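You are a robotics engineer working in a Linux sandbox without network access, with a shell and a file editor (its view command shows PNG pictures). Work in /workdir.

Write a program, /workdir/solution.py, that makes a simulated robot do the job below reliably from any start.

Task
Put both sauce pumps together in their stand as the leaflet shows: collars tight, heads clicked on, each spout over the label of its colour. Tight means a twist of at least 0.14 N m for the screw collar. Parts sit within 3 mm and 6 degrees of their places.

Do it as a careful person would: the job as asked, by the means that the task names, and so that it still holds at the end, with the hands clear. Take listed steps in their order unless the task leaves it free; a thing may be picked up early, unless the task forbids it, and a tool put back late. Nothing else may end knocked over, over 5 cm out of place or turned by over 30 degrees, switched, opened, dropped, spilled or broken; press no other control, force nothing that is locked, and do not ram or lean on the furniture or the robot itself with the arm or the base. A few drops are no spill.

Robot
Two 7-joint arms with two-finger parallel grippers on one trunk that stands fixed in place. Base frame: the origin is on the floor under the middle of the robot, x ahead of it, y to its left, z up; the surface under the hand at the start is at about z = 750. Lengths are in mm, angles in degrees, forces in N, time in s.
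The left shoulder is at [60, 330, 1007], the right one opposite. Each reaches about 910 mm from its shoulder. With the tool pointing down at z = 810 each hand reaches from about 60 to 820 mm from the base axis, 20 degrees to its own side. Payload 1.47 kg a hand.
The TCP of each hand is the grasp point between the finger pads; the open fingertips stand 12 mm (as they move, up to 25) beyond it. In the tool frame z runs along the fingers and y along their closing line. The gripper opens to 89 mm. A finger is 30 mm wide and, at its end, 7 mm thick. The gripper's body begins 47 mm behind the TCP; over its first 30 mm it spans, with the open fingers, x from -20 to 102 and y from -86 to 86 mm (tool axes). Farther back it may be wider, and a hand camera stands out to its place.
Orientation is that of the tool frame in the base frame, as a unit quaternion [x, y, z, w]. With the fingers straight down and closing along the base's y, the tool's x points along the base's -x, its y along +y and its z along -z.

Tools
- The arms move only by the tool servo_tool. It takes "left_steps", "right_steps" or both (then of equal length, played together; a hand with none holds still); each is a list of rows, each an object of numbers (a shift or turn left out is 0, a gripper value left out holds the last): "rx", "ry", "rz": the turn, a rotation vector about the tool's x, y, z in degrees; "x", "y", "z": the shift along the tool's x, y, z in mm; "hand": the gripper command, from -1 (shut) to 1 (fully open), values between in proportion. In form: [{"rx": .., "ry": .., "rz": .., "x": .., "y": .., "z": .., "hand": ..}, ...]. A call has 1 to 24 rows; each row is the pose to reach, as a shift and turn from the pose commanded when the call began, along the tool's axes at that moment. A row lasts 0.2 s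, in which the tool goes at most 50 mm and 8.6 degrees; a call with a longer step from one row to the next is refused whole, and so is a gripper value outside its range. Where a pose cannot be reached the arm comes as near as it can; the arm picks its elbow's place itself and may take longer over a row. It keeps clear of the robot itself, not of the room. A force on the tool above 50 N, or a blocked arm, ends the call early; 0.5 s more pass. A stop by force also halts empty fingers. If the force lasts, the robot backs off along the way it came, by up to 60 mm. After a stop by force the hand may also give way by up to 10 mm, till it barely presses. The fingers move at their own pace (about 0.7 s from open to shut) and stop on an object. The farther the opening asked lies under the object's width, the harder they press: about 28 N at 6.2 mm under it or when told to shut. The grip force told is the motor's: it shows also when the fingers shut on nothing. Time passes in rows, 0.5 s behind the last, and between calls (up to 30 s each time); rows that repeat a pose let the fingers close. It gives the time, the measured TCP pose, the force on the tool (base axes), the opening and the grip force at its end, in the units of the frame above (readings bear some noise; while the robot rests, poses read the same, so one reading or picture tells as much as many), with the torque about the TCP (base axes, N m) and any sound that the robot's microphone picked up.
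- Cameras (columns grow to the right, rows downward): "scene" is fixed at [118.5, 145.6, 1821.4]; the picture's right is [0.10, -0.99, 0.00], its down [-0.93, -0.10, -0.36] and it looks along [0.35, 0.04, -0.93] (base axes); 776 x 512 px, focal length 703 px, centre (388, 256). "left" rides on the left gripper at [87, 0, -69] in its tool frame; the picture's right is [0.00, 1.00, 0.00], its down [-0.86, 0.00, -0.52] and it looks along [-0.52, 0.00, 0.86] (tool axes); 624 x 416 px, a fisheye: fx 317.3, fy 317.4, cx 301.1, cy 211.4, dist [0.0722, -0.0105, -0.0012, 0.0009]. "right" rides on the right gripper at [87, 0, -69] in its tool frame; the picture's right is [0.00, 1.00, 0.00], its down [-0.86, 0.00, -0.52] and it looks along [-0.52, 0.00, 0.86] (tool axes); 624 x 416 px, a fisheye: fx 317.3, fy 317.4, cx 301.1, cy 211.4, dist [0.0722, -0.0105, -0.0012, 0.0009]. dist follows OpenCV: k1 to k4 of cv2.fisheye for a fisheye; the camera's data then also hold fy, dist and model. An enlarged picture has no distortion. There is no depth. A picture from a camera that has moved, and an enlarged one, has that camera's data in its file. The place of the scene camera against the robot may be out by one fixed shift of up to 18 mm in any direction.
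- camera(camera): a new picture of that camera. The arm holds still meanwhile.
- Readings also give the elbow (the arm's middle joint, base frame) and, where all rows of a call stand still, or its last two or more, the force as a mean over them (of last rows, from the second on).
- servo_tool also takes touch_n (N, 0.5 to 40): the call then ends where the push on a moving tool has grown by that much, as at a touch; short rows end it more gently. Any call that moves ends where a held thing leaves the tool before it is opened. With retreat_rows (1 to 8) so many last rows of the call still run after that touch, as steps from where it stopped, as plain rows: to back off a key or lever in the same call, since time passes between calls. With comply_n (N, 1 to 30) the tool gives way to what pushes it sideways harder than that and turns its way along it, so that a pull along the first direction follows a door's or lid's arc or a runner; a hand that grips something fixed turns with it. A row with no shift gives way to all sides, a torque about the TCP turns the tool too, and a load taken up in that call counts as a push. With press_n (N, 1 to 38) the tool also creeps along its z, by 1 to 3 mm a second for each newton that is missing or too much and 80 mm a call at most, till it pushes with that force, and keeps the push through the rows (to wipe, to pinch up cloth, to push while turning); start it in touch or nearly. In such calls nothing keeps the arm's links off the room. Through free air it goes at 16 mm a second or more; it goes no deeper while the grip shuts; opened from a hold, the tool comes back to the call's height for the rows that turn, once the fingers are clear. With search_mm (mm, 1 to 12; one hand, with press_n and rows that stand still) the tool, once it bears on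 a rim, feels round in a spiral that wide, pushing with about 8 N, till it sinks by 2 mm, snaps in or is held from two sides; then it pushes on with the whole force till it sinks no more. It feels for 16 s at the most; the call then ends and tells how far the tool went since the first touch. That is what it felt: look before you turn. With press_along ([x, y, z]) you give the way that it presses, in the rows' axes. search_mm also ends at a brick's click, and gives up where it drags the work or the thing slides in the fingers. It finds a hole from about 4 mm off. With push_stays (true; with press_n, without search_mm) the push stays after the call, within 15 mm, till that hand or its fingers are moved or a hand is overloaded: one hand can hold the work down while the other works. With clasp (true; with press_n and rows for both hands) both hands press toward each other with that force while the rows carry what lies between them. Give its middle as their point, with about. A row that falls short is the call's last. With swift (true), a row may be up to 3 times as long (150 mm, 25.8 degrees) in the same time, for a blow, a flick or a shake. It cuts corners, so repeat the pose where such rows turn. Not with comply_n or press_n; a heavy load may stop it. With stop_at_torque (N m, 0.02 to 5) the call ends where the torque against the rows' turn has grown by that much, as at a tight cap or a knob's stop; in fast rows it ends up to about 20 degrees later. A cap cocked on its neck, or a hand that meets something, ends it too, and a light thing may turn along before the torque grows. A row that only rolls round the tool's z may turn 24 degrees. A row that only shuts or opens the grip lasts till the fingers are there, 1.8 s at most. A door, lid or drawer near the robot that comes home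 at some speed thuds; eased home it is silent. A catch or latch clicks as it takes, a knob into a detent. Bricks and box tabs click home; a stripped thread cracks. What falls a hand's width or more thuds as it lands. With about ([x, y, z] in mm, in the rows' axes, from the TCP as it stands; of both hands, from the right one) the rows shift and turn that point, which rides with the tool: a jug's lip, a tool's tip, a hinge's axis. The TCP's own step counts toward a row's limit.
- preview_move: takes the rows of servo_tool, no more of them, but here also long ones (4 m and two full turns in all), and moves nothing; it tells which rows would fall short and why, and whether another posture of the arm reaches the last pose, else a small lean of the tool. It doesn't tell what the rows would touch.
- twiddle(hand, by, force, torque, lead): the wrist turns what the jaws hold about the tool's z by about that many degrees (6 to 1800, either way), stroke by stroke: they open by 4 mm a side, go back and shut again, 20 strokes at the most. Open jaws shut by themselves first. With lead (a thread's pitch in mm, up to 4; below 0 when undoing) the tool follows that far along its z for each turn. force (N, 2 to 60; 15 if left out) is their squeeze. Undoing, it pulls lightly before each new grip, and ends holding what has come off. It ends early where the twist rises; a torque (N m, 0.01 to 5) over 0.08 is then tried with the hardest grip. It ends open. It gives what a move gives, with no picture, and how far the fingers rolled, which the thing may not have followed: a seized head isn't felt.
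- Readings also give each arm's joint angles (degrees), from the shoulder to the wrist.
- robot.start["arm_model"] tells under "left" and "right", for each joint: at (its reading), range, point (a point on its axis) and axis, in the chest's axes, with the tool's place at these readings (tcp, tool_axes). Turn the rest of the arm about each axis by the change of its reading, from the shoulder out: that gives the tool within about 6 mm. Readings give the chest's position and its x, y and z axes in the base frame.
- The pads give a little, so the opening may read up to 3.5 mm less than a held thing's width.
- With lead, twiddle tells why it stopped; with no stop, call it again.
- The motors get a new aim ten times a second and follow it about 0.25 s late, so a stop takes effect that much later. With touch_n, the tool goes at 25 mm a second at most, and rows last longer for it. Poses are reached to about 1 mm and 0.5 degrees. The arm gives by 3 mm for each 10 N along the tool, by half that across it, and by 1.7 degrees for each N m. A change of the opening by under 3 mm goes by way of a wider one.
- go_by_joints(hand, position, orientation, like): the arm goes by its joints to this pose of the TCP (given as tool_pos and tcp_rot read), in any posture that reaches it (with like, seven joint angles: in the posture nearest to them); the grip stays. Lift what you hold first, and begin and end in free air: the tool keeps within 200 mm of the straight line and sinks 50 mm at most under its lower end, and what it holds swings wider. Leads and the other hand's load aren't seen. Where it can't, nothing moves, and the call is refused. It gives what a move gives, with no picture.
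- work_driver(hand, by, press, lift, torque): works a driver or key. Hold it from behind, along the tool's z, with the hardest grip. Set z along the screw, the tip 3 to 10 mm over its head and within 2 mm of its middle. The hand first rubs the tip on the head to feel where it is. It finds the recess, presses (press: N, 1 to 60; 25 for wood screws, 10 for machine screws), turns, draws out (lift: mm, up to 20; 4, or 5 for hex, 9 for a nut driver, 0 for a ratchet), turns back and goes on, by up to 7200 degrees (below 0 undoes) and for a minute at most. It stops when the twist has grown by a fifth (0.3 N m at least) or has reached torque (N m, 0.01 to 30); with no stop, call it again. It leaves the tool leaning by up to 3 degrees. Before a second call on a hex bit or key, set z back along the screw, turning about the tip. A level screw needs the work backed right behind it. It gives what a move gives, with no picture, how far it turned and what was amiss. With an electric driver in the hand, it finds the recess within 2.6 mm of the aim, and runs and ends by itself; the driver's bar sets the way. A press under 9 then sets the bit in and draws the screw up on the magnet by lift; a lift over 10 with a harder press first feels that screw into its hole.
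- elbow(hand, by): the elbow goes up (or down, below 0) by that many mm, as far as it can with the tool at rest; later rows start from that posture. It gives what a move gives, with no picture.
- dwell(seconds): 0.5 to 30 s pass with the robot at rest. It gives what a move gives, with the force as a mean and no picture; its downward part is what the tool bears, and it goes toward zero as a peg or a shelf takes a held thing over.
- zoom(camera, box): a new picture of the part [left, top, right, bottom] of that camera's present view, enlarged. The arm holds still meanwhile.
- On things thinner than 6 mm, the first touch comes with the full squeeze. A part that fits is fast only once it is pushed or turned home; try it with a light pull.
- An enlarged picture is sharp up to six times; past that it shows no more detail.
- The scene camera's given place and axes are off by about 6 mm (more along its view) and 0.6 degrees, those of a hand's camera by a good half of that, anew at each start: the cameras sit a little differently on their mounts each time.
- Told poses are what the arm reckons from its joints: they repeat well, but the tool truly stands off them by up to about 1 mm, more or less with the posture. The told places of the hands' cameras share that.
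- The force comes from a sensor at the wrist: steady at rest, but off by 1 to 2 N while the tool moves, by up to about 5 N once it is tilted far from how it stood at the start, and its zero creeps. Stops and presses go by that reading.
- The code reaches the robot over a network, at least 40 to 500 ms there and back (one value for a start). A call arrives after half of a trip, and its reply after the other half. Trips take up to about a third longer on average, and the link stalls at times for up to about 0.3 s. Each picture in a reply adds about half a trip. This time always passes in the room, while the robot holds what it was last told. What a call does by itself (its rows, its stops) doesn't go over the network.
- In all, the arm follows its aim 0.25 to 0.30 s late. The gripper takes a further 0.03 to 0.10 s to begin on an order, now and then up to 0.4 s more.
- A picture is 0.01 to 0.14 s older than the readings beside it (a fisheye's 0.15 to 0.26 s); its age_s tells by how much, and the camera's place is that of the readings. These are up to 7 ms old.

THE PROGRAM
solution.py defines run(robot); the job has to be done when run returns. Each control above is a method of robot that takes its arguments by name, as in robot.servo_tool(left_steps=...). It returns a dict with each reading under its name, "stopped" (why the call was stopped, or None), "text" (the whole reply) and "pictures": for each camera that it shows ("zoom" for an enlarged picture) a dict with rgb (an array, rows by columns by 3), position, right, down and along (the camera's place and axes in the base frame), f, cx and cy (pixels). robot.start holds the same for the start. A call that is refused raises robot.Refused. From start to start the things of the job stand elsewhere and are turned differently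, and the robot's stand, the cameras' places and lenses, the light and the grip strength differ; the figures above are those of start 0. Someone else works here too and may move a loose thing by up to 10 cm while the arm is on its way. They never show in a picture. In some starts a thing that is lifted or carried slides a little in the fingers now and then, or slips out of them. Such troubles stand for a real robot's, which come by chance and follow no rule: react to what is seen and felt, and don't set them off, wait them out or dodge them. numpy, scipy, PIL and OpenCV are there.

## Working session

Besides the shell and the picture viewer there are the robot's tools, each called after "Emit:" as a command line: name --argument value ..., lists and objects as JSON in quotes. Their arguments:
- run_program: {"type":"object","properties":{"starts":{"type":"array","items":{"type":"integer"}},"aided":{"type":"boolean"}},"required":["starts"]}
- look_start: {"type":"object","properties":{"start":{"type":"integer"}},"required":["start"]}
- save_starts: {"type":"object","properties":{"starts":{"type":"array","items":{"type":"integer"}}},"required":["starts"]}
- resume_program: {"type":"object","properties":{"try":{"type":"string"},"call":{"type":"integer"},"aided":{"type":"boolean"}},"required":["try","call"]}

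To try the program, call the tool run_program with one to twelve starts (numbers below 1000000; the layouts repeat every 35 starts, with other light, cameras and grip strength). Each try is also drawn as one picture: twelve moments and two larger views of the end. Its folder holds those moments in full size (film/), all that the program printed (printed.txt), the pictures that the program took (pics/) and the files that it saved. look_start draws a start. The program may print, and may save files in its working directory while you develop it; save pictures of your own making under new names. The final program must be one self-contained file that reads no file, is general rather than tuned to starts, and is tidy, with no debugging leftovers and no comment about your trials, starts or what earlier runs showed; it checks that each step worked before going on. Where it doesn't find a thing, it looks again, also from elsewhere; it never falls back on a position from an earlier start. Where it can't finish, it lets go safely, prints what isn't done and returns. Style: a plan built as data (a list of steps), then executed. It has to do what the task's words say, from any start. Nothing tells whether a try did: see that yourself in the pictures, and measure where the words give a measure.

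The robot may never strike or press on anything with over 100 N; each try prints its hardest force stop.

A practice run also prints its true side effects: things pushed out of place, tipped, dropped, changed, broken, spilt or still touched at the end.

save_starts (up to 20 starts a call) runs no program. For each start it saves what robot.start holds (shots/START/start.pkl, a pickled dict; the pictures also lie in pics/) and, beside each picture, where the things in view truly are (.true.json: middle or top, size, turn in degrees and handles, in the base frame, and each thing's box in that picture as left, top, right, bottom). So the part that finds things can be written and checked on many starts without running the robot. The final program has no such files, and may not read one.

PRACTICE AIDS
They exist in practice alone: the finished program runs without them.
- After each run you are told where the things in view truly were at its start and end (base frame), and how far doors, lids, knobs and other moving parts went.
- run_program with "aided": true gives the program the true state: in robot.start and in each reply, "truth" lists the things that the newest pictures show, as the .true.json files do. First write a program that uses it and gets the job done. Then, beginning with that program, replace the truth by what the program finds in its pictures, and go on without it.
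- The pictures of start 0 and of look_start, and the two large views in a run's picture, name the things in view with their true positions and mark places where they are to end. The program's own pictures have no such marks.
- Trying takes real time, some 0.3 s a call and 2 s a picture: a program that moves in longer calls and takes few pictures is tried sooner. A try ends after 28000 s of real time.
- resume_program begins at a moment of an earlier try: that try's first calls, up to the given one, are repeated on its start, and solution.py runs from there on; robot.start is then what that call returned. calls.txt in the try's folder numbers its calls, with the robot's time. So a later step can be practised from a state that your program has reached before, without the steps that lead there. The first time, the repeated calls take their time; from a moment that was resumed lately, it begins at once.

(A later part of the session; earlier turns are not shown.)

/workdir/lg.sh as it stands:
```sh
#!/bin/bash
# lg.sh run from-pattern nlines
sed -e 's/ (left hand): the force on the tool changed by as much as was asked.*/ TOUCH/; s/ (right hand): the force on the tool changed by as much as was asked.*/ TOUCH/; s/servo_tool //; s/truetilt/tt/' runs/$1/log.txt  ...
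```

Emit:
run_program --starts '[45,47,33,29,27,28,13,15,16,17,19,22]' --aided true

```text
start 45: the program ran to its end; ended at 3624 s after 1860 calls; force stops 0; side effects: sp collar red on the floor; picture: runs/021_start45/film.png
truly, at the start (base frame, mm): pump stand middle [748.0, 189.0, 774.0], turned 74.0 degrees; sauce jar middle [801.0, 590.0, 799.0], turned 176.0 degrees; jar lid middle [608.0, 497.0, 767.0], turned 39.0 degrees; pump barrel middle [791.0, -74.0, 811.0], turned 33.0 degrees; valve ball middle [758.0, 48.0, 757.0], turned 0.0 degrees; pump spring middle [629.0, -135.0, 789.0], turned -165.0 degrees; pump plunger middle [525.0, 56.0, 784.0], turned 82.0 degrees; sauce jar middle [712.0, 599.0, 799.0], turned 156.0 degrees; jar lid middle [653.0, 366.0, 767.0], turned -168.0 degrees; pump barrel middle [598.0, -338.0, 803.0], turned 65.0 degrees; valve ball middle [606.0, 154.0, 757.0], turned 171.0 degrees; pump spring middle [756.0, -240.0, 781.0], turned -93.0 degrees; pump plunger middle [640.0, -75.0, 792.0], turned 75.0 degrees; screw collar middle [550.0, 174.0, 758.0], turned 89.0 degrees; red pump head middle [755.0, -321.0, 762.0], turned -15.0 degrees; screw collar middle [525.0, -225.0, 762.0], turned 116.0 degrees
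truly, at the end (base frame, mm): pump stand middle [748.0, 189.0, 774.0], turned 74.0 degrees; sauce jar middle [761.0, 233.0, 802.0], turned -106.0 degrees; jar lid middle [761.0, 233.0, 849.0], turned 73.0 degrees; pump barrel middle [761.0, 233.0, 819.0], turned -107.0 degrees; pump spring middle [735.0, 147.0, 807.0], turned -167.0 degrees; pump plunger middle [735.0, 146.0, 872.0], turned 125.0 degrees; sauce jar middle [735.0, 145.0, 802.0], turned 73.0 degrees; jar lid middle [735.0, 146.0, 849.0], turned -107.0 degrees; pump barrel middle [735.0, 146.0, 819.0], turned 162.0 degrees; valve ball middle [735.0, 146.0, 775.0], turned -105.0 degrees; pump spring middle [761.0, 233.0, 806.0], turned -65.0 degrees; pump plunger middle [762.0, 233.0, 871.0], turned 88.0 degrees; screw collar middle [595.0, 214.0, 8.0], turned 141.0 degrees; red pump head middle [755.0, -321.0, 762.0], turned -15.0 degrees; screw collar middle [735.0, 146.0, 868.0], turned -57.0 degrees; green pump head middle [678.0, -322.0, 762.0], turned 10.0 degrees
While trying to fit the lid of the green pump: the lid is not where it was thought to be.
While trying to fit the barrel of the red pump: the barrel slipped out of the fingers.
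While trying to fit the barrel of the red pump: the fingers did not close well on the barrel.
While trying to fit the barrel of the red pump: the fingers did not close well on the barrel.
While trying to fit the barrel of the red pump: the barrel slipped out of the fingers.
While trying to fit the barrel of the red pump: the barrel slipped out of the fingers.
While trying to fit the barrel of the green pump: the barrel is not where it was thought to be.
While trying to fit the barrel of the green pump: no barrel is in sight that can be taken.
While trying to fit the barrel of the green pump: no barrel is in sight that can be taken.
While trying to fit the barrel of the green pump: no barrel is in sight that can be taken.
While trying to fit the collar of the green pump: the collar is not where it was thought to be.
While trying to fit the collar of the green pump: no collar is in sight that can be taken.
While trying to fit the collar of the green pump: the right arm fell short of its aim.
While trying to fit the collar of the green pump: no collar is in sight that can be taken.
While trying to fit the collar of the green pump: the collar is not where it was thought to be.
While trying to fit the collar of the green pump: no collar is in sight that can be taken.
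While trying to fit the collar of the green pump: no collar is in sight that can be taken.
Not done: fit the collar of the green pump; tighten the collar of the green pump; fit the head of the red pump; fit the head of the green pump; see that the red spout is over its label; see that the green spout is over its label
sim 3623.9 real 4730 cpu 634 calls 1860 views 466

start 47: the program ran to its end; ended at 879 s after 469 calls; force stops 0; side effects: none; picture: runs/021_start47/film.png
truly, at the start (base frame, mm): pump stand middle [645.0, 147.0, 774.0], turned -108.0 degrees; sauce jar middle [538.0, 558.0, 798.0], turned 85.0 degrees; jar lid middle [492.0, 180.0, 759.0], turned -154.0 degrees; pump barrel middle [528.0, -340.0, 803.0], turned 121.0 degrees; valve ball middle [458.0, 82.0, 757.0], turned 79.0 degrees; pump spring middle [709.0, 5.0, 781.0], turned -24.0 degrees; pump plunger middle [416.0, -231.0, 784.0], turned 34.0 degrees; sauce jar middle [759.0, 440.0, 794.0], turned 73.0 degrees; jar lid middle [466.0, 283.0, 760.0], turned 91.0 degrees; pump barrel middle [443.0, 28.0, 803.0], turned -77.0 degrees; valve ball middle [480.0, -76.0, 765.0], turned 72.0 degrees; pump spring middle [682.0, -82.0, 789.0], turned 71.0 degrees; pump plunger middle [690.0, -346.0, 784.0], turned 126.0 degrees; screw collar middle [452.0, -338.0, 758.0], turned 118.0 degrees; red pump head middle [442.0, -78.0, 770.0], turned 179.0 degrees; screw collar middle [630.0, -295.0, 762.0], turned 19.0 degrees
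truly, at the end (base frame, mm): pump stand middle [643.0, 149.0, 774.0], turned -106.0 degrees; sauce jar middle [657.0, 192.0, 802.0], turned 74.0 degrees; jar lid middle [657.0, 192.0, 849.0], turned 74.0 degrees; pump barrel middle [528.0, -340.0, 803.0], turned 121.0 degrees; valve ball middle [458.0, 82.0, 757.0], turned 79.0 degrees; pump spring middle [709.0, 5.0, 781.0], turned -24.0 degrees; pump plunger middle [416.0, -231.0, 784.0], turned 34.0 degrees; sauce jar middle [631.0, 105.0, 802.0], turned -106.0 degrees; jar lid middle [545.0, 109.0, 797.0], turned 66.0 degrees; pump barrel middle [443.0, 28.0, 803.0], turned -77.0 degrees; valve ball middle [480.0, -76.0, 765.0], turned 72.0 degrees; pump spring middle [682.0, -82.0, 789.0], turned 71.0 degrees; pump plunger middle [690.0, -346.0, 784.0], turned 126.0 degrees; screw collar middle [452.0, -338.0, 758.0], turned 118.0 degrees; red pump head middle [442.0, -78.0, 770.0], turned 179.0 degrees; screw collar middle [630.0, -295.0, 762.0], turned 19.0 degrees
While trying to fit the jar of the green pump: the jar slipped out of the fingers.
While trying to fit the lid of the green pump: the lid slipped out of the fingers.
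While trying to fit the lid of the green pump: no lid is in sight that can be taken.
While trying to fit the lid of the green pump: no lid is in sight that can be taken.
While trying to fit the lid of the green pump: no lid is in sight that can be taken.
While trying to fit the lid of the green pump: no lid is in sight that can be taken.
Not done: fit the lid of the green pump; fit the barrel of the red pump; fit the barrel of the green pump; fit the ball of the red pump; fit the ball of the green pump; fit the spring of the red pump; fit the spring of the green pump; fit the plunger of the red pump; fit the plunger of the green pump; fit the collar of the red pump; tighten the collar of the red pump; fit the collar of the green pump; tighten the collar of the green pump; fit the head of the red pump; fit the head of the green pump; see that the red spout is over its label; see that the green spout is over its label
sim 879.1 real 1575 cpu 174 calls 469 views 116

start 33: the program ran to its end; ended at 2411 s after 1170 calls; force stops 0; side effects: none; picture: runs/021_start33/film.png
truly, at the start (base frame, mm): pump stand middle [599.0, 197.0, 774.0], turned 96.0 degrees; sauce jar middle [626.0, 586.0, 802.0], turned -40.0 degrees; jar lid middle [506.0, 591.0, 767.0], turned -14.0 degrees; pump barrel middle [670.0, -240.0, 766.0], turned 33.0 degrees; valve ball middle [415.0, 42.0, 765.0], turned 86.0 degrees; pump spring middle [413.0, 183.0, 781.0], turned 94.0 degrees; pump plunger middle [510.0, -126.0, 792.0], turned 61.0 degrees; sauce jar middle [584.0, 472.0, 802.0], turned -96.0 degrees; jar lid middle [640.0, 372.0, 759.0], turned -47.0 degrees; pump barrel middle [665.0, 40.0, 803.0], turned 2.0 degrees; valve ball middle [626.0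, -57.0, 765.0], turned 91.0 degrees; pump spring middle [435.0, 133.0, 781.0], turned 179.0 degrees; pump plunger middle [558.0, -308.0, 758.0], turned -34.0 degrees; screw collar middle [397.0, -70.0, 766.0], turned -8.0 degrees; red pump head middle [409.0, 263.0, 762.0], turned 125.0 degrees; screw collar middle [531.0, -258.0, 758.0], turned 24.0 degrees
truly, at the end (base frame, mm): pump stand middle [599.0, 197.0, 774.0], turned 96.0 degrees; sauce jar middle [604.0, 151.0, 802.0], turned -85.0 degrees; jar lid middle [604.0, 151.0, 849.0], turned 94.0 degrees; pump barrel middle [604.0, 152.0, 819.0], turned -87.0 degrees; valve ball middle [604.0, 152.0, 775.0], turned -128.0 degrees; pump spring middle [604.0, 151.0, 807.0], turned -96.0 degrees; pump plunger middle [604.0, 151.0, 872.0], turned 79.0 degrees; sauce jar middle [594.0, 243.0, 802.0], turned 95.0 degrees; jar lid middle [594.0, 243.0, 849.0], turned -86.0 degrees; pump barrel middle [594.0, 244.0, 819.0], turned -175.0 degrees; pump spring middle [594.0, 244.0, 806.0], turned 12.0 degrees; pump plunger middle [594.0, 244.0, 871.0], turned 70.0 degrees; screw collar middle [604.0, 152.0, 868.0], turned -143.0 degrees; red pump head middle [626.0, 153.0, 907.0], turned 96.0 degrees; screw collar middle [594.0, 244.0, 868.0], turned 149.0 degrees; green pump head middle [617.0, 247.0, 907.0], turned 96.0 degrees
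While trying to fit the jar of the green pump: the jar slipped out of the fingers.
While trying to fit the jar of the green pump: the jar is not where it was thought to be.
While trying to fit the jar of the green pump: the jar is not where it was thought to be.
While trying to fit the jar of the green pump: the jar is not where it was thought to be.
While trying to fit the jar of the green pump: the jar is not where it was thought to be.
While trying to fit the barrel of the red pump: the barrel slipped out of the fingers.
While trying to fit the head of the red pump: the red head is not where it was thought to be.
Both pumps are put together.
sim 2410.6 real 3313 cpu 500 calls 1170 views 235

start 29: the program ran to its end; ended at 1707 s after 835 calls; force stops 0; side effects: none; picture: runs/021_start29/film.png
truly, at the start (base frame, mm): pump stand middle [617.0, 81.0, 774.0], turned -98.0 degrees; sauce jar middle [531.0, 450.0, 802.0], turned -169.0 degrees; jar lid middle [421.0, 408.0, 767.0], turned -64.0 degrees; pump barrel middle [374.0, -248.0, 803.0], turned -78.0 degrees; valve ball middle [466.0, -50.0, 757.0], turned 80.0 degrees; pump spring middle [532.0, -80.0, 781.0], turned 128.0 degrees; pump plunger middle [403.0, -382.0, 784.0], turned -21.0 degrees; sauce jar middle [628.0, 289.0, 802.0], turned 163.0 degrees; jar lid middle [489.0, 235.0, 764.0], turned 12.0 degrees; pump barrel middle [618.0, -400.0, 766.0], turned -95.0 degrees; valve ball middle [533.0, -194.0, 765.0], turned -154.0 degrees; pump spring middle [511.0, -365.0, 781.0], turned -89.0 degrees; pump plunger middle [602.0, -207.0, 792.0], turned -91.0 degrees; screw collar middle [631.0, -91.0, 766.0], turned 135.0 degrees; red pump head middle [479.0,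 51.0, 762.0], turned 35.0 degrees; screw collar middle [396.0, -139.0, 766.0], turned 37.0 degrees
truly, at the end (base frame, mm): pump stand middle [617.0, 81.0, 774.0], turned -98.0 degrees; sauce jar middle [624.0, 127.0, 802.0], turned -99.0 degrees; jar lid middle [608.0, 37.0, 851.0], turned 76.0 degrees; pump barrel middle [623.0, 126.0, 819.0], turned 81.0 degrees; valve ball middle [623.0, 126.0, 775.0], turned -2.0 degrees; pump spring middle [623.0, 126.0, 806.0], turned 141.0 degrees; pump plunger middle [623.0, 126.0, 871.0], turned 91.0 degrees; sauce jar middle [611.0, 36.0, 802.0], turned -99.0 degrees; jar lid middle [623.0, 127.0, 849.0], turned 80.0 degrees; pump barrel middle [608.0, 38.0, 819.0], turned -14.0 degrees; valve ball middle [608.0, 38.0, 775.0], turned 102.0 degrees; pump spring middle [609.0, 37.0, 806.0], turned -110.0 degrees; pump plunger middle [608.0, 38.0, 871.0], turned -75.0 degrees; screw collar middle [608.0, 38.0, 868.0], turned 140.0 degrees; red pump head middle [600.0, 129.0, 906.0], turned -98.0 degrees; screw collar middle [623.0, 126.0, 868.0], turned 79.0 degrees
While trying to fit the lid of the green pump: the lid slipped out of the fingers.
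While trying to fit the barrel of the green pump: the fingers did not close well on the barrel.
While trying to fit the barrel of the green pump: the barrel slipped out of the fingers.
While trying to fit the barrel of the green pump: the barrel slipped out of the fingers.
Both pumps are put together.
sim 1706.8 real 2530 cpu 277 calls 835 views 165

start 27: the program ran to its end; ended at 1936 s after 875 calls; force stops 0; side effects: none; picture: runs/021_start27/film.png
truly, at the start (base frame, mm): pump stand middle [541.0, 182.0, 774.0], turned -91.0 degrees; sauce jar middle [520.0, 627.0, 799.0], turned 72.0 degrees; jar lid middle [353.0, 557.0, 767.0], turned 9.0 degrees; pump barrel middle [469.0, 42.0, 803.0], turned 27.0 degrees; valve ball middle [350.0, 126.0, 757.0], turned -94.0 degrees; pump spring middle [453.0, -277.0, 759.0], turned -9.0 degrees; pump plunger middle [504.0, 322.0, 784.0], turned 99.0 degrees; sauce jar middle [551.0, 489.0, 802.0], turned -168.0 degrees; jar lid middle [407.0, 251.0, 759.0], turned -102.0 degrees; pump barrel middle [351.0, -76.0, 811.0], turned 40.0 degrees; valve ball middle [507.0, -301.0, 757.0], turned -179.0 degrees; pump spring middle [383.0, 167.0, 781.0], turned 122.0 degrees; pump plunger middle [445.0, 167.0, 784.0], turned 111.0 degrees; screw collar middle [423.0, -286.0, 758.0], turned 8.0 degrees; red pump head middle [404.0, -213.0, 770.0], turned 68.0 degrees; screw collar middle [445.0, -135.0, 766.0], turned 164.0 degrees
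truly, at the end (base frame, mm): pump stand middle [541.0, 182.0, 774.0], turned -91.0 degrees; sauce jar middle [540.0, 135.0, 802.0], turned -92.0 degrees; jar lid middle [542.0, 228.0, 849.0], turned -93.0 degrees; pump barrel middle [542.0, 227.0, 819.0], turned 86.0 degrees; valve ball middle [540.0, 135.0, 775.0], turned 168.0 degrees; pump spring middle [542.0, 227.0, 806.0], turned -109.0 degrees; pump plunger middle [542.0, 227.0, 871.0], turned -101.0 degrees; sauce jar middle [542.0, 228.0, 802.0], turned -92.0 degrees; jar lid middle [540.0, 135.0, 849.0], turned -92.0 degrees; pump barrel middle [540.0, 135.0, 819.0], turned 86.0 degrees; valve ball middle [542.0, 227.0, 775.0], turned -38.0 degrees; pump spring middle [541.0, 135.0, 806.0], turned -100.0 degrees; pump plunger middle [541.0, 135.0, 871.0], turned 0.0 degrees; screw collar middle [540.0, 135.0, 868.0], turned 21.0 degrees; red pump head middle [518.0, 227.0, 906.0], turned -91.0 degrees; screw collar middle [542.0, 227.0, 868.0], turned 60.0 degrees
While trying to fit the ball of the red pump: the ball slipped out of the fingers.
While trying to fit the spring of the red pump: the spring slipped out of the fingers.
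While trying to fit the spring of the green pump: no spring is in sight that can be taken.
While trying to fit the spring of the green pump: no spring is in sight that can be taken.
While trying to fit the spring of the green pump: no spring is in sight that can be taken.
Both pumps are put together.
sim 1936.3 real 2793 cpu 330 calls 875 views 190

start 28: the program ran to its end; ended at 1810 s after 940 calls; force stops 0; side effects: none; picture: runs/021_start28/film.png
truly, at the start (base frame, mm): pump stand middle [624.0, 290.0, 774.0], turned -20.0 degrees; sauce jar middle [681.0, 649.0, 799.0], turned -1.0 degrees; jar lid middle [539.0, 619.0, 765.0], turned 172.0 degrees; pump barrel middle [495.0, 108.0, 803.0], turned -175.0 degrees; valve ball middle [785.0, 119.0, 757.0], turned 74.0 degrees; pump spring middle [775.0, 178.0, 781.0], turned -18.0 degrees; pump plunger middle [587.0, -93.0, 792.0], turned -51.0 degrees; sauce jar middle [847.0, 564.0, 794.0], turned 172.0 degrees; jar lid middle [592.0, 486.0, 767.0], turned -24.0 degrees; pump barrel middle [586.0, 128.0, 803.0], turned -65.0 degrees; valve ball middle [701.0, 78.0, 757.0], turned -94.0 degrees; pump spring middle [481.0, 241.0, 781.0], turned 37.0 degrees; pump plunger middle [705.0, 124.0, 784.0], turned -28.0 degrees; screw collar middle [757.0, 6.0, 764.0], turned -35.0 degrees; red pump head middle [457.0, -9.0, 762.0], turned -170.0 degrees; screw collar middle [561.0, 10.0, 766.0], turned -134.0 degrees
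truly, at the end (base frame, mm): pump stand middle [624.0, 290.0, 774.0], turned -20.0 degrees; sauce jar middle [581.0, 305.0, 802.0], turned 159.0 degrees; jar lid middle [667.0, 273.0, 849.0], turned -22.0 degrees; pump barrel middle [580.0, 306.0, 819.0], turned 67.0 degrees; pump plunger middle [668.0, 273.0, 872.0], turned -12.0 degrees; sauce jar middle [667.0, 273.0, 802.0], turned -21.0 degrees; jar lid middle [580.0, 306.0, 849.0], turned -22.0 degrees; pump barrel middle [667.0, 273.0, 819.0], turned 69.0 degrees; valve ball middle [580.0, 306.0, 775.0], turned -60.0 degrees; pump spring middle [580.0, 306.0, 807.0], turned -126.0 degrees; pump plunger middle [580.0, 307.0, 872.0], turned 160.0 degrees; screw collar middle [667.0, 273.0, 868.0], turned 53.0 degrees; red pump head middle [572.0, 286.0, 907.0], turned -20.0 degrees; screw collar middle [580.0, 306.0, 868.0], turned -107.0 degrees; green pump head middle [660.0, 252.0, 907.0], turned -20.0 degrees
While trying to fit the jar of the green pump: the jar is not where it was thought to be.
While trying to fit the barrel of the red pump: the barrel slipped out of the fingers.
While trying to fit the barrel of the red pump: the barrel slipped out of the fingers.
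While trying to fit the barrel of the green pump: the fingers did not close well on the barrel.
While trying to fit the ball of the red pump: the ball slipped out of the fingers.
Both pumps are put together.
sim 1809.7 real 2600 cpu 238 calls 940 views 191

start 13: the program ran to its end; ended at 1485 s after 780 calls; force stops 0; side effects: sp ball green on the floor; picture: runs/021_start13/film.png
truly, at the start (base frame, mm): pump stand middle [520.0, 99.0, 774.0], turned -94.0 degrees; sauce jar middle [557.0, 489.0, 799.0], turned -99.0 degrees; jar lid middle [423.0, 461.0, 767.0], turned 90.0 degrees; pump barrel middle [383.0, 19.0, 803.0], turned -43.0 degrees; valve ball middle [510.0, -36.0, 757.0], turned -130.0 degrees; pump spring middle [573.0, -380.0, 781.0], turned 141.0 degrees; pump plunger middle [437.0, -291.0, 792.0], turned -134.0 degrees; sauce jar middle [698.0, 399.0, 794.0], turned 97.0 degrees; jar lid middle [495.0, 262.0, 767.0], turned 84.0 degrees; pump barrel middle [396.0, -390.0, 803.0], turned -126.0 degrees; valve ball middle [593.0, -310.0, 765.0], turned 142.0 degrees; pump spring middle [506.0, -171.0, 789.0], turned 78.0 degrees; pump plunger middle [476.0, -435.0, 784.0], turned 108.0 degrees; screw collar middle [400.0, -51.0, 758.0], turned 30.0 degrees; red pump head middle [592.0, -103.0, 766.0], turned -101.0 degrees; screw collar middle [484.0, -373.0, 758.0], turned -170.0 degrees
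truly, at the end (base frame, mm): pump stand middle [520.0, 99.0, 774.0], turned -94.0 degrees; sauce jar middle [517.0, 53.0, 802.0], turned -94.0 degrees; jar lid middle [525.0, 145.0, 849.0], turned 86.0 degrees; pump barrel middle [525.0, 144.0, 819.0], turned -4.0 degrees; valve ball middle [525.0, 144.0, 775.0], turned -76.0 degrees; pump spring middle [573.0, -380.0, 781.0], turned 141.0 degrees; pump plunger middle [437.0, -291.0, 792.0], turned -134.0 degrees; sauce jar middle [524.0, 145.0, 802.0], turned 86.0 degrees; jar lid middle [517.0, 53.0, 849.0], turned 86.0 degrees; pump barrel middle [518.0, 52.0, 819.0], turned 86.0 degrees; valve ball middle [-547.0, -953.0, 7.0], turned 144.0 degrees; pump spring middle [506.0, -171.0, 789.0], turned 78.0 degrees; pump plunger middle [467.0, -489.0, 784.0], turned 70.0 degrees; screw collar middle [400.0, -51.0, 758.0], turned 30.0 degrees; red pump head middle [592.0, -103.0, 766.0], turned -101.0 degrees; screw collar middle [484.0, -373.0, 758.0], turned -170.0 degrees
While trying to fit the lid of the green pump: the lid slipped out of the fingers.
While trying to fit the barrel of the green pump: the barrel slipped out of the fingers.
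While trying to fit the barrel of the green pump: the barrel slipped out of the fingers.
While trying to fit the ball of the green pump: no ball is in sight that can be taken.
While trying to fit the ball of the green pump: no ball is in sight that can be taken.
While trying to fit the ball of the green pump: no ball is in sight that can be taken.
While trying to fit the ball of the green pump: no ball is in sight that can be taken.
Not done: fit the ball of the green pump; fit the spring of the red pump; fit the spring of the green pump; fit the plunger of the red pump; fit the plunger of the green pump; fit the collar of the red pump; tighten the collar of the red pump; fit the collar of the green pump; tighten the collar of the green pump; fit the head of the red pump; fit the head of the green pump; see that the red spout is over its label; see that the green spout is over its label
sim 1485.0 real 2228 cpu 198 calls 780 views 190

start 15: the program ran to its end; ended at 1402 s after 588 calls; force stops 0; side effects: none; picture: runs/021_start15/film.png
truly, at the start (base frame, mm): pump stand middle [548.0, 75.0, 774.0], turned -84.0 degrees; sauce jar middle [662.0, 455.0, 801.0], turned 63.0 degrees; jar lid middle [410.0, 448.0, 767.0], turned 2.0 degrees; pump barrel middle [668.0, -176.0, 803.0], turned -88.0 degrees; valve ball middle [438.0, -239.0, 773.0], turned 76.0 degrees; pump spring middle [539.0, -273.0, 789.0], turned 10.0 degrees; pump plunger middle [387.0, 72.0, 784.0], turned -130.0 degrees; sauce jar middle [635.0, 327.0, 802.0], turned -15.0 degrees; jar lid middle [448.0, 245.0, 765.0], turned -50.0 degrees; pump barrel middle [575.0, -385.0, 803.0], turned 49.0 degrees; valve ball middle [626.0, -365.0, 757.0], turned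 109.0 degrees; pump spring middle [680.0, 67.0, 781.0], turned -58.0 degrees; pump plunger middle [440.0, 15.0, 784.0], turned -166.0 degrees; screw collar middle [602.0, -296.0, 766.0], turned -39.0 degrees; red pump head middle [584.0, -117.0, 770.0], turned 179.0 degrees; screw collar middle [467.0, -426.0, 758.0], turned -51.0 degrees
truly, at the end (base frame, mm): pump stand middle [548.0, 75.0, 774.0], turned -84.0 degrees; sauce jar middle [543.0, 121.0, 802.0], turned 95.0 degrees; jar lid middle [554.0, 29.0, 849.0], turned -85.0 degrees; pump barrel middle [555.0, 29.0, 819.0], turned 95.0 degrees; valve ball middle [543.0, 122.0, 775.0], turned -121.0 degrees; pump spring middle [543.0, 122.0, 806.0], turned -119.0 degrees; pump plunger middle [543.0, 122.0, 871.0], turned -108.0 degrees; sauce jar middle [554.0, 29.0, 802.0], turned -84.0 degrees; jar lid middle [543.0, 121.0, 849.0], turned 95.0 degrees; pump barrel middle [543.0, 122.0, 819.0], turned -85.0 degrees; valve ball middle [555.0, 29.0, 775.0], turned -28.0 degrees; pump spring middle [555.0, 29.0, 806.0], turned -49.0 degrees; pump plunger middle [555.0, 29.0, 871.0], turned 21.0 degrees; screw collar middle [555.0, 29.0, 868.0], turned 16.0 degrees; red pump head middle [520.0, 120.0, 906.0], turned -84.0 degrees; screw collar middle [543.0, 122.0, 868.0], turned -45.0 degrees
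Both pumps are put together.
sim 1402.2 real 2017 cpu 135 calls 588 views 109

start 16: the program ran to its end; ended at 1555 s after 756 calls; force stops 0; side effects: none; picture: runs/021_start16/film.png
truly, at the start (base frame, mm): pump stand middle [491.0, 138.0, 774.0], turned -166.0 degrees; sauce jar middle [544.0, 529.0, 802.0], turned 111.0 degrees; jar lid middle [353.0, 532.0, 765.0], turned -156.0 degrees; pump barrel middle [621.0, -20.0, 803.0], turned 180.0 degrees; valve ball middle [413.0, -318.0, 757.0], turned 137.0 degrees; pump spring middle [328.0, 155.0, 781.0], turned -152.0 degrees; pump plunger middle [349.0, 112.0, 784.0], turned 164.0 degrees; sauce jar middle [535.0, 329.0, 802.0], turned 149.0 degrees; jar lid middle [378.0, 268.0, 759.0], turned 92.0 degrees; pump barrel middle [545.0, -328.0, 803.0], turned 61.0 degrees; valve ball middle [633.0, -111.0, 757.0], turned -119.0 degrees; pump spring middle [556.0, -3.0, 781.0], turned 47.0 degrees; pump plunger middle [460.0, -369.0, 784.0], turned -75.0 degrees; screw collar middle [509.0, -230.0, 766.0], turned 81.0 degrees; red pump head middle [427.0, -36.0, 770.0], turned -124.0 degrees; screw collar middle [433.0, -173.0, 766.0], turned -18.0 degrees
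truly, at the end (base frame, mm): pump stand middle [491.0, 138.0, 774.0], turned -166.0 degrees; sauce jar middle [447.0, 127.0, 802.0], turned 14.0 degrees; jar lid middle [447.0, 127.0, 849.0], turned 14.0 degrees; pump barrel middle [537.0, 149.0, 819.0], turned -166.0 degrees; valve ball middle [537.0, 149.0, 775.0], turned -94.0 degrees; pump spring middle [448.0, 127.0, 806.0], turned -140.0 degrees; pump plunger middle [414.0, 310.0, 758.0], turned -85.0 degrees; sauce jar middle [537.0, 149.0, 802.0], turned 14.0 degrees; jar lid middle [536.0, 149.0, 849.0], turned 14.0 degrees; pump barrel middle [448.0, 128.0, 819.0], turned -76.0 degrees; valve ball middle [448.0, 128.0, 775.0], turned 164.0 degrees; pump spring middle [537.0, 148.0, 806.0], turned 67.0 degrees; pump plunger middle [537.0, 149.0, 871.0], turned 71.0 degrees; screw collar middle [509.0, -230.0, 766.0], turned 81.0 degrees; red pump head middle [427.0, -36.0, 770.0], turned -124.0 degrees; screw collar middle [433.0, -173.0, 766.0], turned -18.0 degrees
While trying to fit the barrel of the red pump: the barrel slipped out of the fingers.
While trying to fit the plunger of the red pump: the plunger slipped out of the fingers.
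While trying to fit the plunger of the red pump: the plunger slipped out of the fingers.
While trying to fit the plunger of the green pump: no plunger is in sight that can be taken.
While trying to fit the plunger of the green pump: no plunger is in sight that can be taken.
While trying to fit the plunger of the green pump: no plunger is in sight that can be taken.
While trying to fit the plunger of the green pump: no plunger is in sight that can be taken.
Not done: fit the plunger of the green pump; fit the collar of the red pump; tighten the collar of the red pump; fit the collar of the green pump; tighten the collar of the green pump; fit the head of the red pump; fit the head of the green pump; see that the red spout is over its label; see that the green spout is over its label
sim 1554.6 real 2299 cpu 202 calls 756 views 167

start 17: the program ran to its end; ended at 961 s after 443 calls; force stops 0; side effects: none; picture: runs/021_start17/film.png
truly, at the start (base frame, mm): pump stand middle [596.0, 126.0, 774.0], turned -91.0 degrees; sauce jar middle [736.0, 413.0, 797.0], turned -174.0 degrees; jar lid middle [544.0, 462.0, 767.0], turned -131.0 degrees; pump barrel middle [800.0, -122.0, 803.0], turned 137.0 degrees; valve ball middle [577.0, -157.0, 765.0], turned 114.0 degrees; pump spring middle [494.0, -12.0, 781.0], turned -86.0 degrees; pump plunger middle [452.0, 78.0, 784.0], turned -137.0 degrees; sauce jar middle [509.0, 278.0, 798.0], turned 76.0 degrees; jar lid middle [645.0, 453.0, 767.0], turned -174.0 degrees; pump barrel middle [698.0, -270.0, 811.0], turned 101.0 degrees; valve ball middle [493.0, 33.0, 757.0], turned 135.0 degrees; pump spring middle [715.0, 33.0, 781.0], turned -157.0 degrees; pump plunger middle [694.0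, -87.0, 792.0], turned 78.0 degrees; screw collar middle [545.0, -335.0, 758.0], turned -178.0 degrees; red pump head middle [579.0, -115.0, 770.0], turned -61.0 degrees; screw collar middle [478.0, -108.0, 766.0], turned 40.0 degrees
truly, at the end (base frame, mm): pump stand middle [596.0, 126.0, 774.0], turned -91.0 degrees; sauce jar middle [772.0, 386.0, 776.0], turned -1.0 degrees; jar lid middle [544.0, 462.0, 767.0], turned -131.0 degrees; pump barrel middle [800.0, -122.0, 803.0], turned 137.0 degrees; valve ball middle [577.0, -157.0, 765.0], turned 114.0 degrees; pump spring middle [494.0, -12.0, 781.0], turned -86.0 degrees; pump plunger middle [452.0, 78.0, 784.0], turned -137.0 degrees; sauce jar middle [597.0, 172.0, 802.0], turned 88.0 degrees; jar lid middle [645.0, 453.0, 767.0], turned -174.0 degrees; pump barrel middle [698.0, -270.0, 811.0], turned 101.0 degrees; valve ball middle [493.0, 33.0, 757.0], turned 135.0 degrees; pump spring middle [715.0, 33.0, 781.0], turned -157.0 degrees; pump plunger middle [694.0, -87.0, 792.0], turned 78.0 degrees; screw collar middle [545.0, -335.0, 758.0], turned -178.0 degrees; red pump head middle [579.0, -115.0, 770.0], turned -61.0 degrees; screw collar middle [478.0, -108.0, 766.0], turned 40.0 degrees
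While trying to fit the jar of the red pump: the jar slipped out of the fingers.
While trying to fit the jar of the green pump: the jar is not where it was thought to be.
While trying to fit the jar of the green pump: no jar is in sight that can be taken.
While trying to fit the jar of the green pump: no jar is in sight that can be taken.
While trying to fit the jar of the green pump: the jar is not where it was thought to be.
While trying to fit the jar of the green pump: no jar is in sight that can be taken.
While trying to fit the jar of the green pump: no jar is in sight that can be taken.
Not done: fit the jar of the green pump; fit the lid of the red pump; fit the lid of the green pump; fit the barrel of the red pump; fit the barrel of the green pump; fit the ball of the red pump; fit the ball of the green pump; fit the spring of the red pump; fit the spring of the green pump; fit the plunger of the red pump; fit the plunger of the green pump; fit the collar of the red pump; tighten the collar of the red pump; fit the collar of the green pump; tighten the collar of the green pump; fit the head of the red pump; fit the head of the green pump; see that the red spout is over its label; see that the green spout is over its label
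sim 960.6 real 1730 cpu 261 calls 443 views 122

start 19: the program ran to its end; ended at 1548 s after 747 calls; force stops 0; side effects: none; picture: runs/021_start19/film.png
truly, at the start (base frame, mm): pump stand middle [606.0, 132.0, 774.0], turned -90.0 degrees; sauce jar middle [664.0, 508.0, 802.0], turned 76.0 degrees; jar lid middle [627.0, 414.0, 767.0], turned 77.0 degrees; pump barrel middle [676.0, -332.0, 803.0], turned -144.0 degrees; valve ball middle [739.0, -145.0, 757.0], turned -152.0 degrees; pump spring middle [454.0, -160.0, 789.0], turned -176.0 degrees; pump plunger middle [628.0, -235.0, 792.0], turned 5.0 degrees; sauce jar middle [473.0, 163.0, 794.0], turned -153.0 degrees; jar lid middle [444.0, 336.0, 767.0], turned 145.0 degrees; pump barrel middle [551.0, -322.0, 803.0], turned -175.0 degrees; valve ball middle [594.0, -298.0, 757.0], turned -176.0 degrees; pump spring middle [438.0, 68.0, 781.0], turned 64.0 degrees; pump plunger middle [715.0, 31.0, 784.0], turned 19.0 degrees; screw collar middle [428.0, -69.0, 763.0], turned -165.0 degrees; red pump head middle [503.0, -47.0, 766.0], turned -14.0 degrees; screw collar middle [461.0, -251.0, 766.0], turned 179.0 degrees
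truly, at the end (base frame, mm): pump stand middle [605.0, 132.0, 774.0], turned -91.0 degrees; sauce jar middle [606.0, 178.0, 802.0], turned 88.0 degrees; jar lid middle [608.0, 178.0, 851.0], turned -99.0 degrees; pump barrel middle [608.0, 177.0, 819.0], turned 171.0 degrees; pump spring middle [605.0, 86.0, 806.0], turned 36.0 degrees; pump plunger middle [605.0, 87.0, 871.0], turned -132.0 degrees; sauce jar middle [605.0, 86.0, 802.0], turned 89.0 degrees; jar lid middle [605.0, 86.0, 849.0], turned 88.0 degrees; pump barrel middle [605.0, 86.0, 819.0], turned -3.0 degrees; valve ball middle [608.0, 177.0, 775.0], turned -139.0 degrees; pump spring middle [607.0, 177.0, 806.0], turned 66.0 degrees; pump plunger middle [607.0, 177.0, 871.0], turned 145.0 degrees; screw collar middle [605.0, 86.0, 868.0], turned -108.0 degrees; red pump head middle [584.0, 177.0, 906.0], turned -90.0 degrees; screw collar middle [608.0, 177.0, 868.0], turned -8.0 degrees; green pump head middle [581.0, 87.0, 906.0], turned -90.0 degrees
While trying to fit the lid of the red pump: the lid slipped out of the fingers.
While trying to fit the lid of the red pump: the lid slipped out of the fingers.
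While trying to fit the barrel of the green pump: the barrel slipped out of the fingers.
While trying to fit the spring of the green pump: the spring slipped out of the fingers.
Both pumps are put together.
sim 1547.5 real 2286 cpu 198 calls 747 views 143

start 22: the program ran to its end; ended at 1534 s after 655 calls; force stops 0; side effects: none; picture: runs/021_start22/film.png
truly, at the start (base frame, mm): pump stand middle [589.0, 74.0, 774.0], turned 77.0 degrees; sauce jar middle [708.0, 437.0, 794.0], turned 167.0 degrees; jar lid middle [436.0, 424.0, 767.0], turned -118.0 degrees; pump barrel middle [435.0, -31.0, 803.0], turned -139.0 degrees; valve ball middle [360.0, -294.0, 757.0], turned 75.0 degrees; pump spring middle [643.0, -61.0, 781.0], turned -53.0 degrees; pump plunger middle [482.0, -282.0, 792.0], turned 33.0 degrees; sauce jar middle [569.0, 437.0, 802.0], turned -139.0 degrees; jar lid middle [616.0, 228.0, 766.0], turned -87.0 degrees; pump barrel middle [567.0, -387.0, 803.0], turned 158.0 degrees; valve ball middle [405.0, -229.0, 765.0], turned -74.0 degrees; pump spring middle [376.0, 61.0, 781.0], turned -155.0 degrees; pump plunger middle [491.0, -218.0, 792.0], turned -111.0 degrees; screw collar middle [430.0, 69.0, 758.0], turned -127.0 degrees; red pump head middle [561.0, -97.0, 766.0], turned -2.0 degrees; screw collar middle [682.0, -147.0, 758.0], turned 90.0 degrees
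truly, at the end (base frame, mm): pump stand middle [589.0, 74.0, 774.0], turned 77.0 degrees; sauce jar middle [579.0, 30.0, 802.0], turned -103.0 degrees; jar lid middle [580.0, 30.0, 849.0], turned 77.0 degrees; pump barrel middle [435.0, -31.0, 803.0], turned -139.0 degrees; valve ball middle [360.0, -294.0, 757.0], turned 75.0 degrees; pump spring middle [643.0, -61.0, 781.0], turned -53.0 degrees; pump plunger middle [482.0, -282.0, 792.0], turned 33.0 degrees; sauce jar middle [600.0, 120.0, 802.0], turned 77.0 degrees; jar lid middle [582.0, 76.0, 822.0], turned -103.0 degrees; pump barrel middle [567.0, -387.0, 803.0], turned 158.0 degrees; valve ball middle [405.0, -229.0, 765.0], turned -74.0 degrees; pump spring middle [376.0, 61.0, 781.0], turned -155.0 degrees; pump plunger middle [491.0, -218.0, 792.0], turned -111.0 degrees; screw collar middle [430.0, 69.0, 758.0], turned -127.0 degrees; red pump head middle [561.0, -97.0, 766.0], turned -2.0 degrees; screw collar middle [682.0, -147.0, 758.0], turned 90.0 degrees
While trying to fit the jar of the red pump: the jar slipped out of the fingers.
While trying to fit the lid of the red pump: the lid slipped out of the fingers.
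While trying to fit the lid of the red pump: the lid slipped out of the fingers.
While trying to fit the lid of the green pump: the lid slipped out of the fingers.
While trying to fit the lid of the green pump: something is in the way of the lid.
While trying to fit the lid of the green pump: the lid is not where it was thought to be.
While trying to fit the lid of the green pump: no lid is in sight that can be taken.
While trying to fit the lid of the green pump: no lid is in sight that can be taken.
While trying to fit the lid of the green pump: no lid is in sight that can be taken.
While trying to fit the lid of the green pump: no lid is in sight that can be taken.
Not done: fit the lid of the green pump; fit the barrel of the red pump; fit the barrel of the green pump; fit the ball of the red pump; fit the ball of the green pump; fit the spring of the red pump; fit the spring of the green pump; fit the plunger of the red pump; fit the plunger of the green pump; fit the collar of the red pump; tighten the collar of the red pump; fit the collar of the green pump; tighten the collar of the green pump; fit the head of the red pump; fit the head of the green pump; see that the red spout is over its label; see that the green spout is over its label
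sim 1534.3 real 2363 cpu 403 calls 655 views 172
```

```bash
cd /workdir; grep -c "FORCED" runs/021_*/log.txt; for s in 13; do grep -nE "FORCED|!!|==" runs/021_start$s/log.txt | cut -c1-170; done; ./lg.sh 021_start13 "fit the barrel of the green" 100 | cut -c1-180
```

```text
runs/021_start13/log.txt:3
runs/021_start15/log.txt:0
runs/021_start16/log.txt:3
runs/021_start17/log.txt:2
runs/021_start19/log.txt:3
runs/021_start22/log.txt:3
runs/021_start27/log.txt:2
runs/021_start28/log.txt:3
runs/021_start29/log.txt:3
runs/021_start33/log.txt:3
runs/021_start45/log.txt:3
runs/021_start47/log.txt:2
1:     0 #0    == find the stand and the parts
6:   179 #72   == fit the jar of the red pump
26:   240 #104  == fit the jar of the green pump
44:   290 #132  == fit the lid of the red pump
62:   338 #160  == fit the lid of the green pump
71:   364 #176    FORCED DROP lid [495.7 237.7 884.9]
72:   368 #179  !! While trying to fit the lid of the green pump: the lid slipped out of the fingers.
93:   463 #231  == fit the barrel of the red pump
112:   517 #260  == fit the barrel of the green pump
121:   546 #275    FORCED DROP barrel [ 395.5 -390.8  872.2]
123:   551 #278  !! While trying to fit the barrel of the green pump: the barrel slipped out of the fingers.
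136:   631 #319    FORCED DROP barrel [ 531.1 -316.5  942.7]
138:   636 #322  !! While trying to fit the barrel of the green pump: the barrel slipped out of the fingers.
186:   820 #423  == fit the ball of the red pump
211:   881 #460  == fit the ball of the green pump
215:   887 #465  !! While trying to fit the ball of the green pump: no ball is in sight that can be taken.
221:  1069 #562  !! While trying to fit the ball of the green pump: no ball is in sight that can be taken.
227:  1262 #662  !! While trying to fit the ball of the green pump: no ball is in sight that can be taken.
235:  1476 #776  !! While trying to fit the ball of the green pump: no ball is in sight that can be taken.
236:  1485 #780  !! Not done: fit the ball of the green pump; fit the spring of the red pump; fit the spring of the green pump; fit the plunger of the red pump; fit the p
 517 #260 == fit the barrel of the green pump
 517 #260 pick barrel [ 396.2 -391. 803.1] t0 cost 0.2 right tilt 0 yaw -82 tip [ 0. -0. 94.5] w26.8
 530 #266 fit40 v56 barrel b=2.56 d=[-0. 0. -0.2] r=[0.1 0.1 0.3] tilt 0.1 err [ 0.2 -1. -0.1] tt 0
 536 #269 fit41 v57 barrel b=2.59 d=[-0.1 0.1 0.1] r=[-0. 0. 0.2] tilt 0.1 err [ 0.1 -0.9 0. ] tt 0
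 543 #273 weigh [-0.4 0.3 -1.1] 1.2 gap 25.9
 545 #274 gap 25.9 sq 27.6
 545 #274 insert barrel green [517.7 50.8 764.6]
 546 #275 FORCED DROP barrel [ 395.5 -390.8 872.2]
 548 #276 . [ 395.2 -390.8 992.7] F [0.2 0.4 0.3] gap 36.8 ['heard: thud']
 551 #278 !! While trying to fit the barrel of the green pump: the barrel slipped out of the fingers.
 551 #278 look_round [ 395.1 -390.8 992.6]
 594 #299 fit42 v64 closer plunger b=1.91>2.44 at [ 467.1 -489.2 783.5] tilt 0 err [ 0.1 -0.2 -0.5] tt 0
 605 #305 fit43 v66 closer barrel b=1.50>2.22 at [ 469. -454.2 765.8] tilt 87 err [-0. -0.2 -0.2] tt 87
 605 #305 scene3 5 views: bal:2.3 rh:2.5(t4) bal:2.1 col:1.8 spr:2.5 gh:2.7 col:2.2 spr:2.2 plu:1.5 plu:2.4 bar:2.2(t87) missing {}
 605 #305 pick barrel [ 469. -454.2 765.8] t87 cost 18.6 right tilt 3 yaw -20 tip [ 8. -0. 20.] w26.8
 613 #309 fit44 v67 barrel b=2.14 d=[-0.2 0.3 0.1] r=[ 0.1 0.4 -0.1] tilt 87.7 err [-0.3 0.1 -0. ] tt 87
 619 #312 fit45 v68 barrel b=2.14 d=[ 0.2 0.1 -0.2] r=[-0. -0.1 0.2] tilt 87.6 err [-0.1 0.2 -0.3] tt 87
 626 #316 weigh [ 0. 0.4 -1.2] 1.3 gap 26.8
 627 #317 gap 26.8 sq 28.0
 627 #317 set_down [422.4 251.6 771.4] tilt 87
 631 #319 FORCED DROP barrel [ 531.1 -316.5 942.7]
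 633 #320 . [ 549.7 -313.9 959.2] F [0.1 0.5 0.1] gap 37.2 ['heard: thud']
 636 #322 !! While trying to fit the barrel of the green pump: the barrel slipped out of the fingers.
 639 #324 look_round [ 549.7 -313.9 959.3]
 682 #346 fit46 v75 closer barrel b=1.38>2.34 at [ 583.4 -303. 771.3] tilt 91 err [ 0.4 -0. 0.3] tt 90
 682 #346 scene4 5 views: rh:2.5(t4) bal:2.1 col:1.8 gh:2.7 plu:2.4 spr:1.6 col:2.1 spr:2.0 plu:1.6 bar:2.3(t91) missing {'ball': 1}
 682 #346 pick barrel [ 583.4 -303. 771.3] t91 cost 19.9 right tilt 10 yaw 15 tip [ 3.9 1. 68. ] w26.8
 690 #351 fit47 v76 barrel b=1.58 d=[0.6 0.4 0.8] r=[-4.5 -1.4 0.2] tilt 90.4 err [1. 0.4 1.2] tt 90
 696 #354 fit48 v77 barrel b=1.49 d=[ 0.1 -0.1 -0.1] r=[-0.8 -0.5 -0.1] tilt 90.2 err [1.1 0.3 1.1] tt 90
 703 #358 weigh [-0.1 -0.1 -1.1] 1.1 gap 25.9
 705 #359 gap 25.9 sq 27.8
 705 #359 set_down [369.5 304.5 771.4] tilt 87
 715 #364 fit49 v78 held barrel b=2.42 d=[-0.7 0.1 -0.8] r=[-0.2 -0.4 -0.2] tilt 86.8 err [ 1.2 -0.4 0.4] tt 87
 720 #366 . [437.9 299.3 796.1] F [-0.1 -0.1 0.6] gap 25.9 ['stopped in row 9 : TOUCH']
 720 #366 let_go foot [370. 304.8 772.2]
 725 #370 fit50 v79 barrel b=2.47 d=[-0.4 -0.5 -0.4] r=[0. 0.1 0.2] tilt 87.1 err [ 0.4 -0.6 0.1] tt 87
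 725 #370 pick barrel [422.4 304.4 774.1] t87 cost 8.9 left tilt 42 yaw 0 tip [ 5.7 -0. 102.8] w26.8
 740 #376 fit51 v80 barrel b=3.04 d=[-0.5 0. 0.7] r=[ 0. -0.2 -0.2] tilt 87.0 err [-0.1 -0.6 0.8] tt 87
 746 #379 fit52 v81 barrel b=2.75 d=[-0.8 -0.1 -0.4] r=[-0.1 0.1 -0.1] tilt 87.1 err [-0.9 -0.7 0.4] tt 87
 754 #383 weigh [-0.1 0. -1.2] 1.2 gap 27.1
 755 #384 gap 27.1 sq 28.0
 755 #384 set_down [422.4 334.5 758. ] tilt 0
 764 #389 fit53 v82 held barrel b=2.98 d=[ 0.1 0.2 -1.3] r=[ 0.2 0. -0. ] tilt 0.0 err [ 2.2 -0.7 0.4] tt 3
 769 #391 . [422.8 322.6 880.7] F [ 0.2 -1.4 0.1] gap 27.1 ['stopped in row 7 : TOUCH']
 769 #391 let_go foot [423. 335.1 758.7]
 773 #395 fit54 v83 barrel b=2.55 d=[-5. -0. -1.] r=[-0.1 -0. 0. ] tilt 0.1 err [-0. 0. -0.3] tt 0
 773 #395 pick barrel [418. 335. 810.7] t0 cost 0.0 left tilt 0 yaw 75 tip [ 0. -0. 94.5] w26.8
 779 #400 fit55 v84 barrel b=2.59 d=[-0.3 -0.6 0.1] r=[ 0.2 0. -0. ] tilt 0.1 err [-0.4 -0.6 -0.2] tt 0
 785 #403 fit56 v85 barrel b=2.58 d=[-0. -0. 0.] r=[-0. 0. -0.2] tilt 0.1 err [-0.4 -0.7 -0.2] tt 0
 793 #407 weigh [ 0. 0.3 -1.4] 1.4 gap 25.9
 794 #408 gap 25.9 sq 28.0
 794 #408 insert barrel green [517.7 50.8 764.6]
 800 #412 fit57 v86 held barrel b=3.06 d=[-0.4 -0.2 -0.1] r=[-0. 0.2 0.3] tilt 0.2 err [-1.2 -1.8 -0.5] tt 0
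 800 #412 fit58 v86 lid b=2.55 d=[-1.1 1. -0.1] r=[ 0. -0. 0.] tilt 0.0 err [-0.4 -1.1 -1.2] tt 0
 806 #416 fit59 v87 held barrel b=3.02 d=[ 0.1 -0.5 0.1] r=[-0.1 -0.1 -0. ] tilt 0.4 err [-0.5 -1.8 -0.4] tt 0
 806 #416 fit60 v87 lid b=2.19 d=[-0.1 -0.6 0.1] r=[ 0. -0. 0.] tilt 0.1 err [-0.5 -1.7 -1.1] tt 0
 816 #419 . [517.6 51. 884.8] F [ 0.2 -0.4 -0.4] gap 25.9 ['stopped in row 2 : TOUCH']
 816 #419 let_go foot [517.7 50.7 765.9]
 820 #423 fit61 v88 barrel b=3.11 d=[-0.6 0.1 0. ] r=[-0.6 0.1 -0.1] tilt 0.6 err [-1. -1.2 -0.1] tt 0
 820 #423 install barrel green misfit [ 0.5 0.6 1.3 0. -0.6 0.2]
 820 #423 == fit the ball of the red pump
 820 #423 bore_is_blue red
 826 #428 fit62 v89 barrel b=2.73 d=[ 1.4 -0.3 -0.1] r=[0. 0. 0.] tilt 0.7 err [-0.4 -0.8 -0.1] tt 0
 826 #428 blue False
 826 #428 pick ball [510.1 -36.7 757.5] t0 cost 4.8 left tilt 0 yaw -120 tip [-3. -5.2 2. ] w14
 839 #434 fit63 v90 ball b=3.27 d=[-0.2 -0.2 -0.1] r=[0. 0. 0.] tilt 0.0 err [-0.1 -0.9 0.4] tt 0
 845 #437 fit64 v91 ball b=3.19 d=[ 0.1 -0. -0.1] r=[0. 0. 0.] tilt 0.0 err [-0. -0.9 0.2] tt 0
 852 #441 weigh [0.1 0.2 0.4] 0.5 gap 13.9
 853 #442 gap 13.9 sq 28.0
 853 #442 insert ball red [525. 143.7 767.9]
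 864 #447 fit65 v92 held ball b=2.04 d=[-0.1 -0.5 0.4] r=[0. 0. 0.] tilt 0.1 err [ 0.2 -0.3 0.5] tt 0
 864 #447 fit66 v92 held ball b=2.84 d=[-0. -0.1 0.1] r=[0. 0. 0.] tilt 0.1 err [-0.8 -3.1 -2.1] tt 0
 864 #447 fit67 v92 barrel b=3.15 d=[-0. -0.2 0.1] r=[-0. 0. -0.] tilt 0.7 err [-0.5 -1. -0. ] tt 0
 869 #451 fit68 v93 held ball b=2.23 d=[-0.1 -0. 0.1] r=[0. 0. 0.] tilt 0.2 err [-0.4 -2.4 -2. ] tt 0
 869 #451 fit69 v93 barrel b=2.93 d=[-0. -0. 0.1] r=[-0. 0. 0.] tilt 0.8 err [-0.5 -1.1 0.1] tt 0
 873 #453 let_go foot [525.4 143.3 871.4]
 874 #454 . [528.5 152. 899.9] F [ 0.3 -0.4 -0.6] gap 28.1 ['heard: thud']
 876 #455 bore_is_blue red
 881 #460 fit70 v94 barrel b=2.80 d=[ 0. 0.1 -0.1] r=[0. 0. 0.] tilt 0.8 err [-0.5 -0.9 0.1] tt 0
 881 #460 blue True
 881 #460 install ball red misfit [ 0. 0. 0. -0. 0. -0.]
 881 #460 == fit the ball of the green pump
 881 #460 bore_is_blue green
 887 #465 fit71 v95 barrel b=3.04 d=[-0.6 0.6 0.1] r=[ 0. 0. -0.] tilt 0.6 err [-0.3 -1. -1.3] tt 0
 887 #465 blue False
 887 #465 !! While trying to fit the ball of the green pump: no ball is in sight that can be taken.
 997 #530 scene5 20 views: rh:2.6(t4) col:2.1 gh:2.4 plu:2.1 spr:1.4 col:2.1 spr:1.8 plu:1.4 missing {'ball': 1}
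 1053 #558 scene6 29 views: rh:2.6(t4) col:2.1 gh:2.4 plu:2.1 spr:1.4 col:2.1 spr:1.8 plu:1.4 missing {'ball': 1}
 1053 #558 bore_is_blue green
 1069 #562 fit72 v125 barrel b=2.98 d=[-0.2 -0.2 0.1] r=[0. 0. 0.] tilt 0.6 err [-0.4 -1. -1.2] tt 0
 1069 #562 blue False
 1069 #562 !! While trying to fit the ball of the green pump: no ball is in sight that can be taken.
 1182 #630 scene7 20 views: rh:2.6(t4) col:2.0 gh:2.3 plu:2.0 spr:1.3 col:2.1 spr:1.7 plu:1.3 missing {'ball': 1}
 1239 #658 scene8 29 views: rh:2.6(t4) col:2.0 gh:2.3 plu:2.0 spr:1.3 col:2.1 spr:1.6 plu:1.3 missing {'ball': 1}
 1239 #658 bore_is_blue green
 1262 #662 fit73 v155 barrel b=3.06 d=[ 0.1 -0.2 0. ] r=[-0. 0. 0.] tilt 0.6 err [-0.5 -0.9 -1.2] tt 0
 1262 #662 blue False
 1262 #662 !! While trying to fit the ball of the green pump: no ball is in sight that can be taken.
 1393 #736 fit74 v177 closer ball b=0.86>0.32 at [584.2 609.4 758.5] tilt 0 err [ 59.2 465.4 -16.5] tt 99
 1393 #736 scene9 20 views: rh:2.6(t4) col:2.1 gh:2.2 plu:2.1 spr:1.5 col:2.2 spr:1.4 plu:1.3 missing {'ball': 1}
 1468 #771 fit75 v188 closer ball b=0.97>0.35 at [586.7 611.4 753.1] tilt 0 err [ 61.7 467.4 -21.9] tt 99
```

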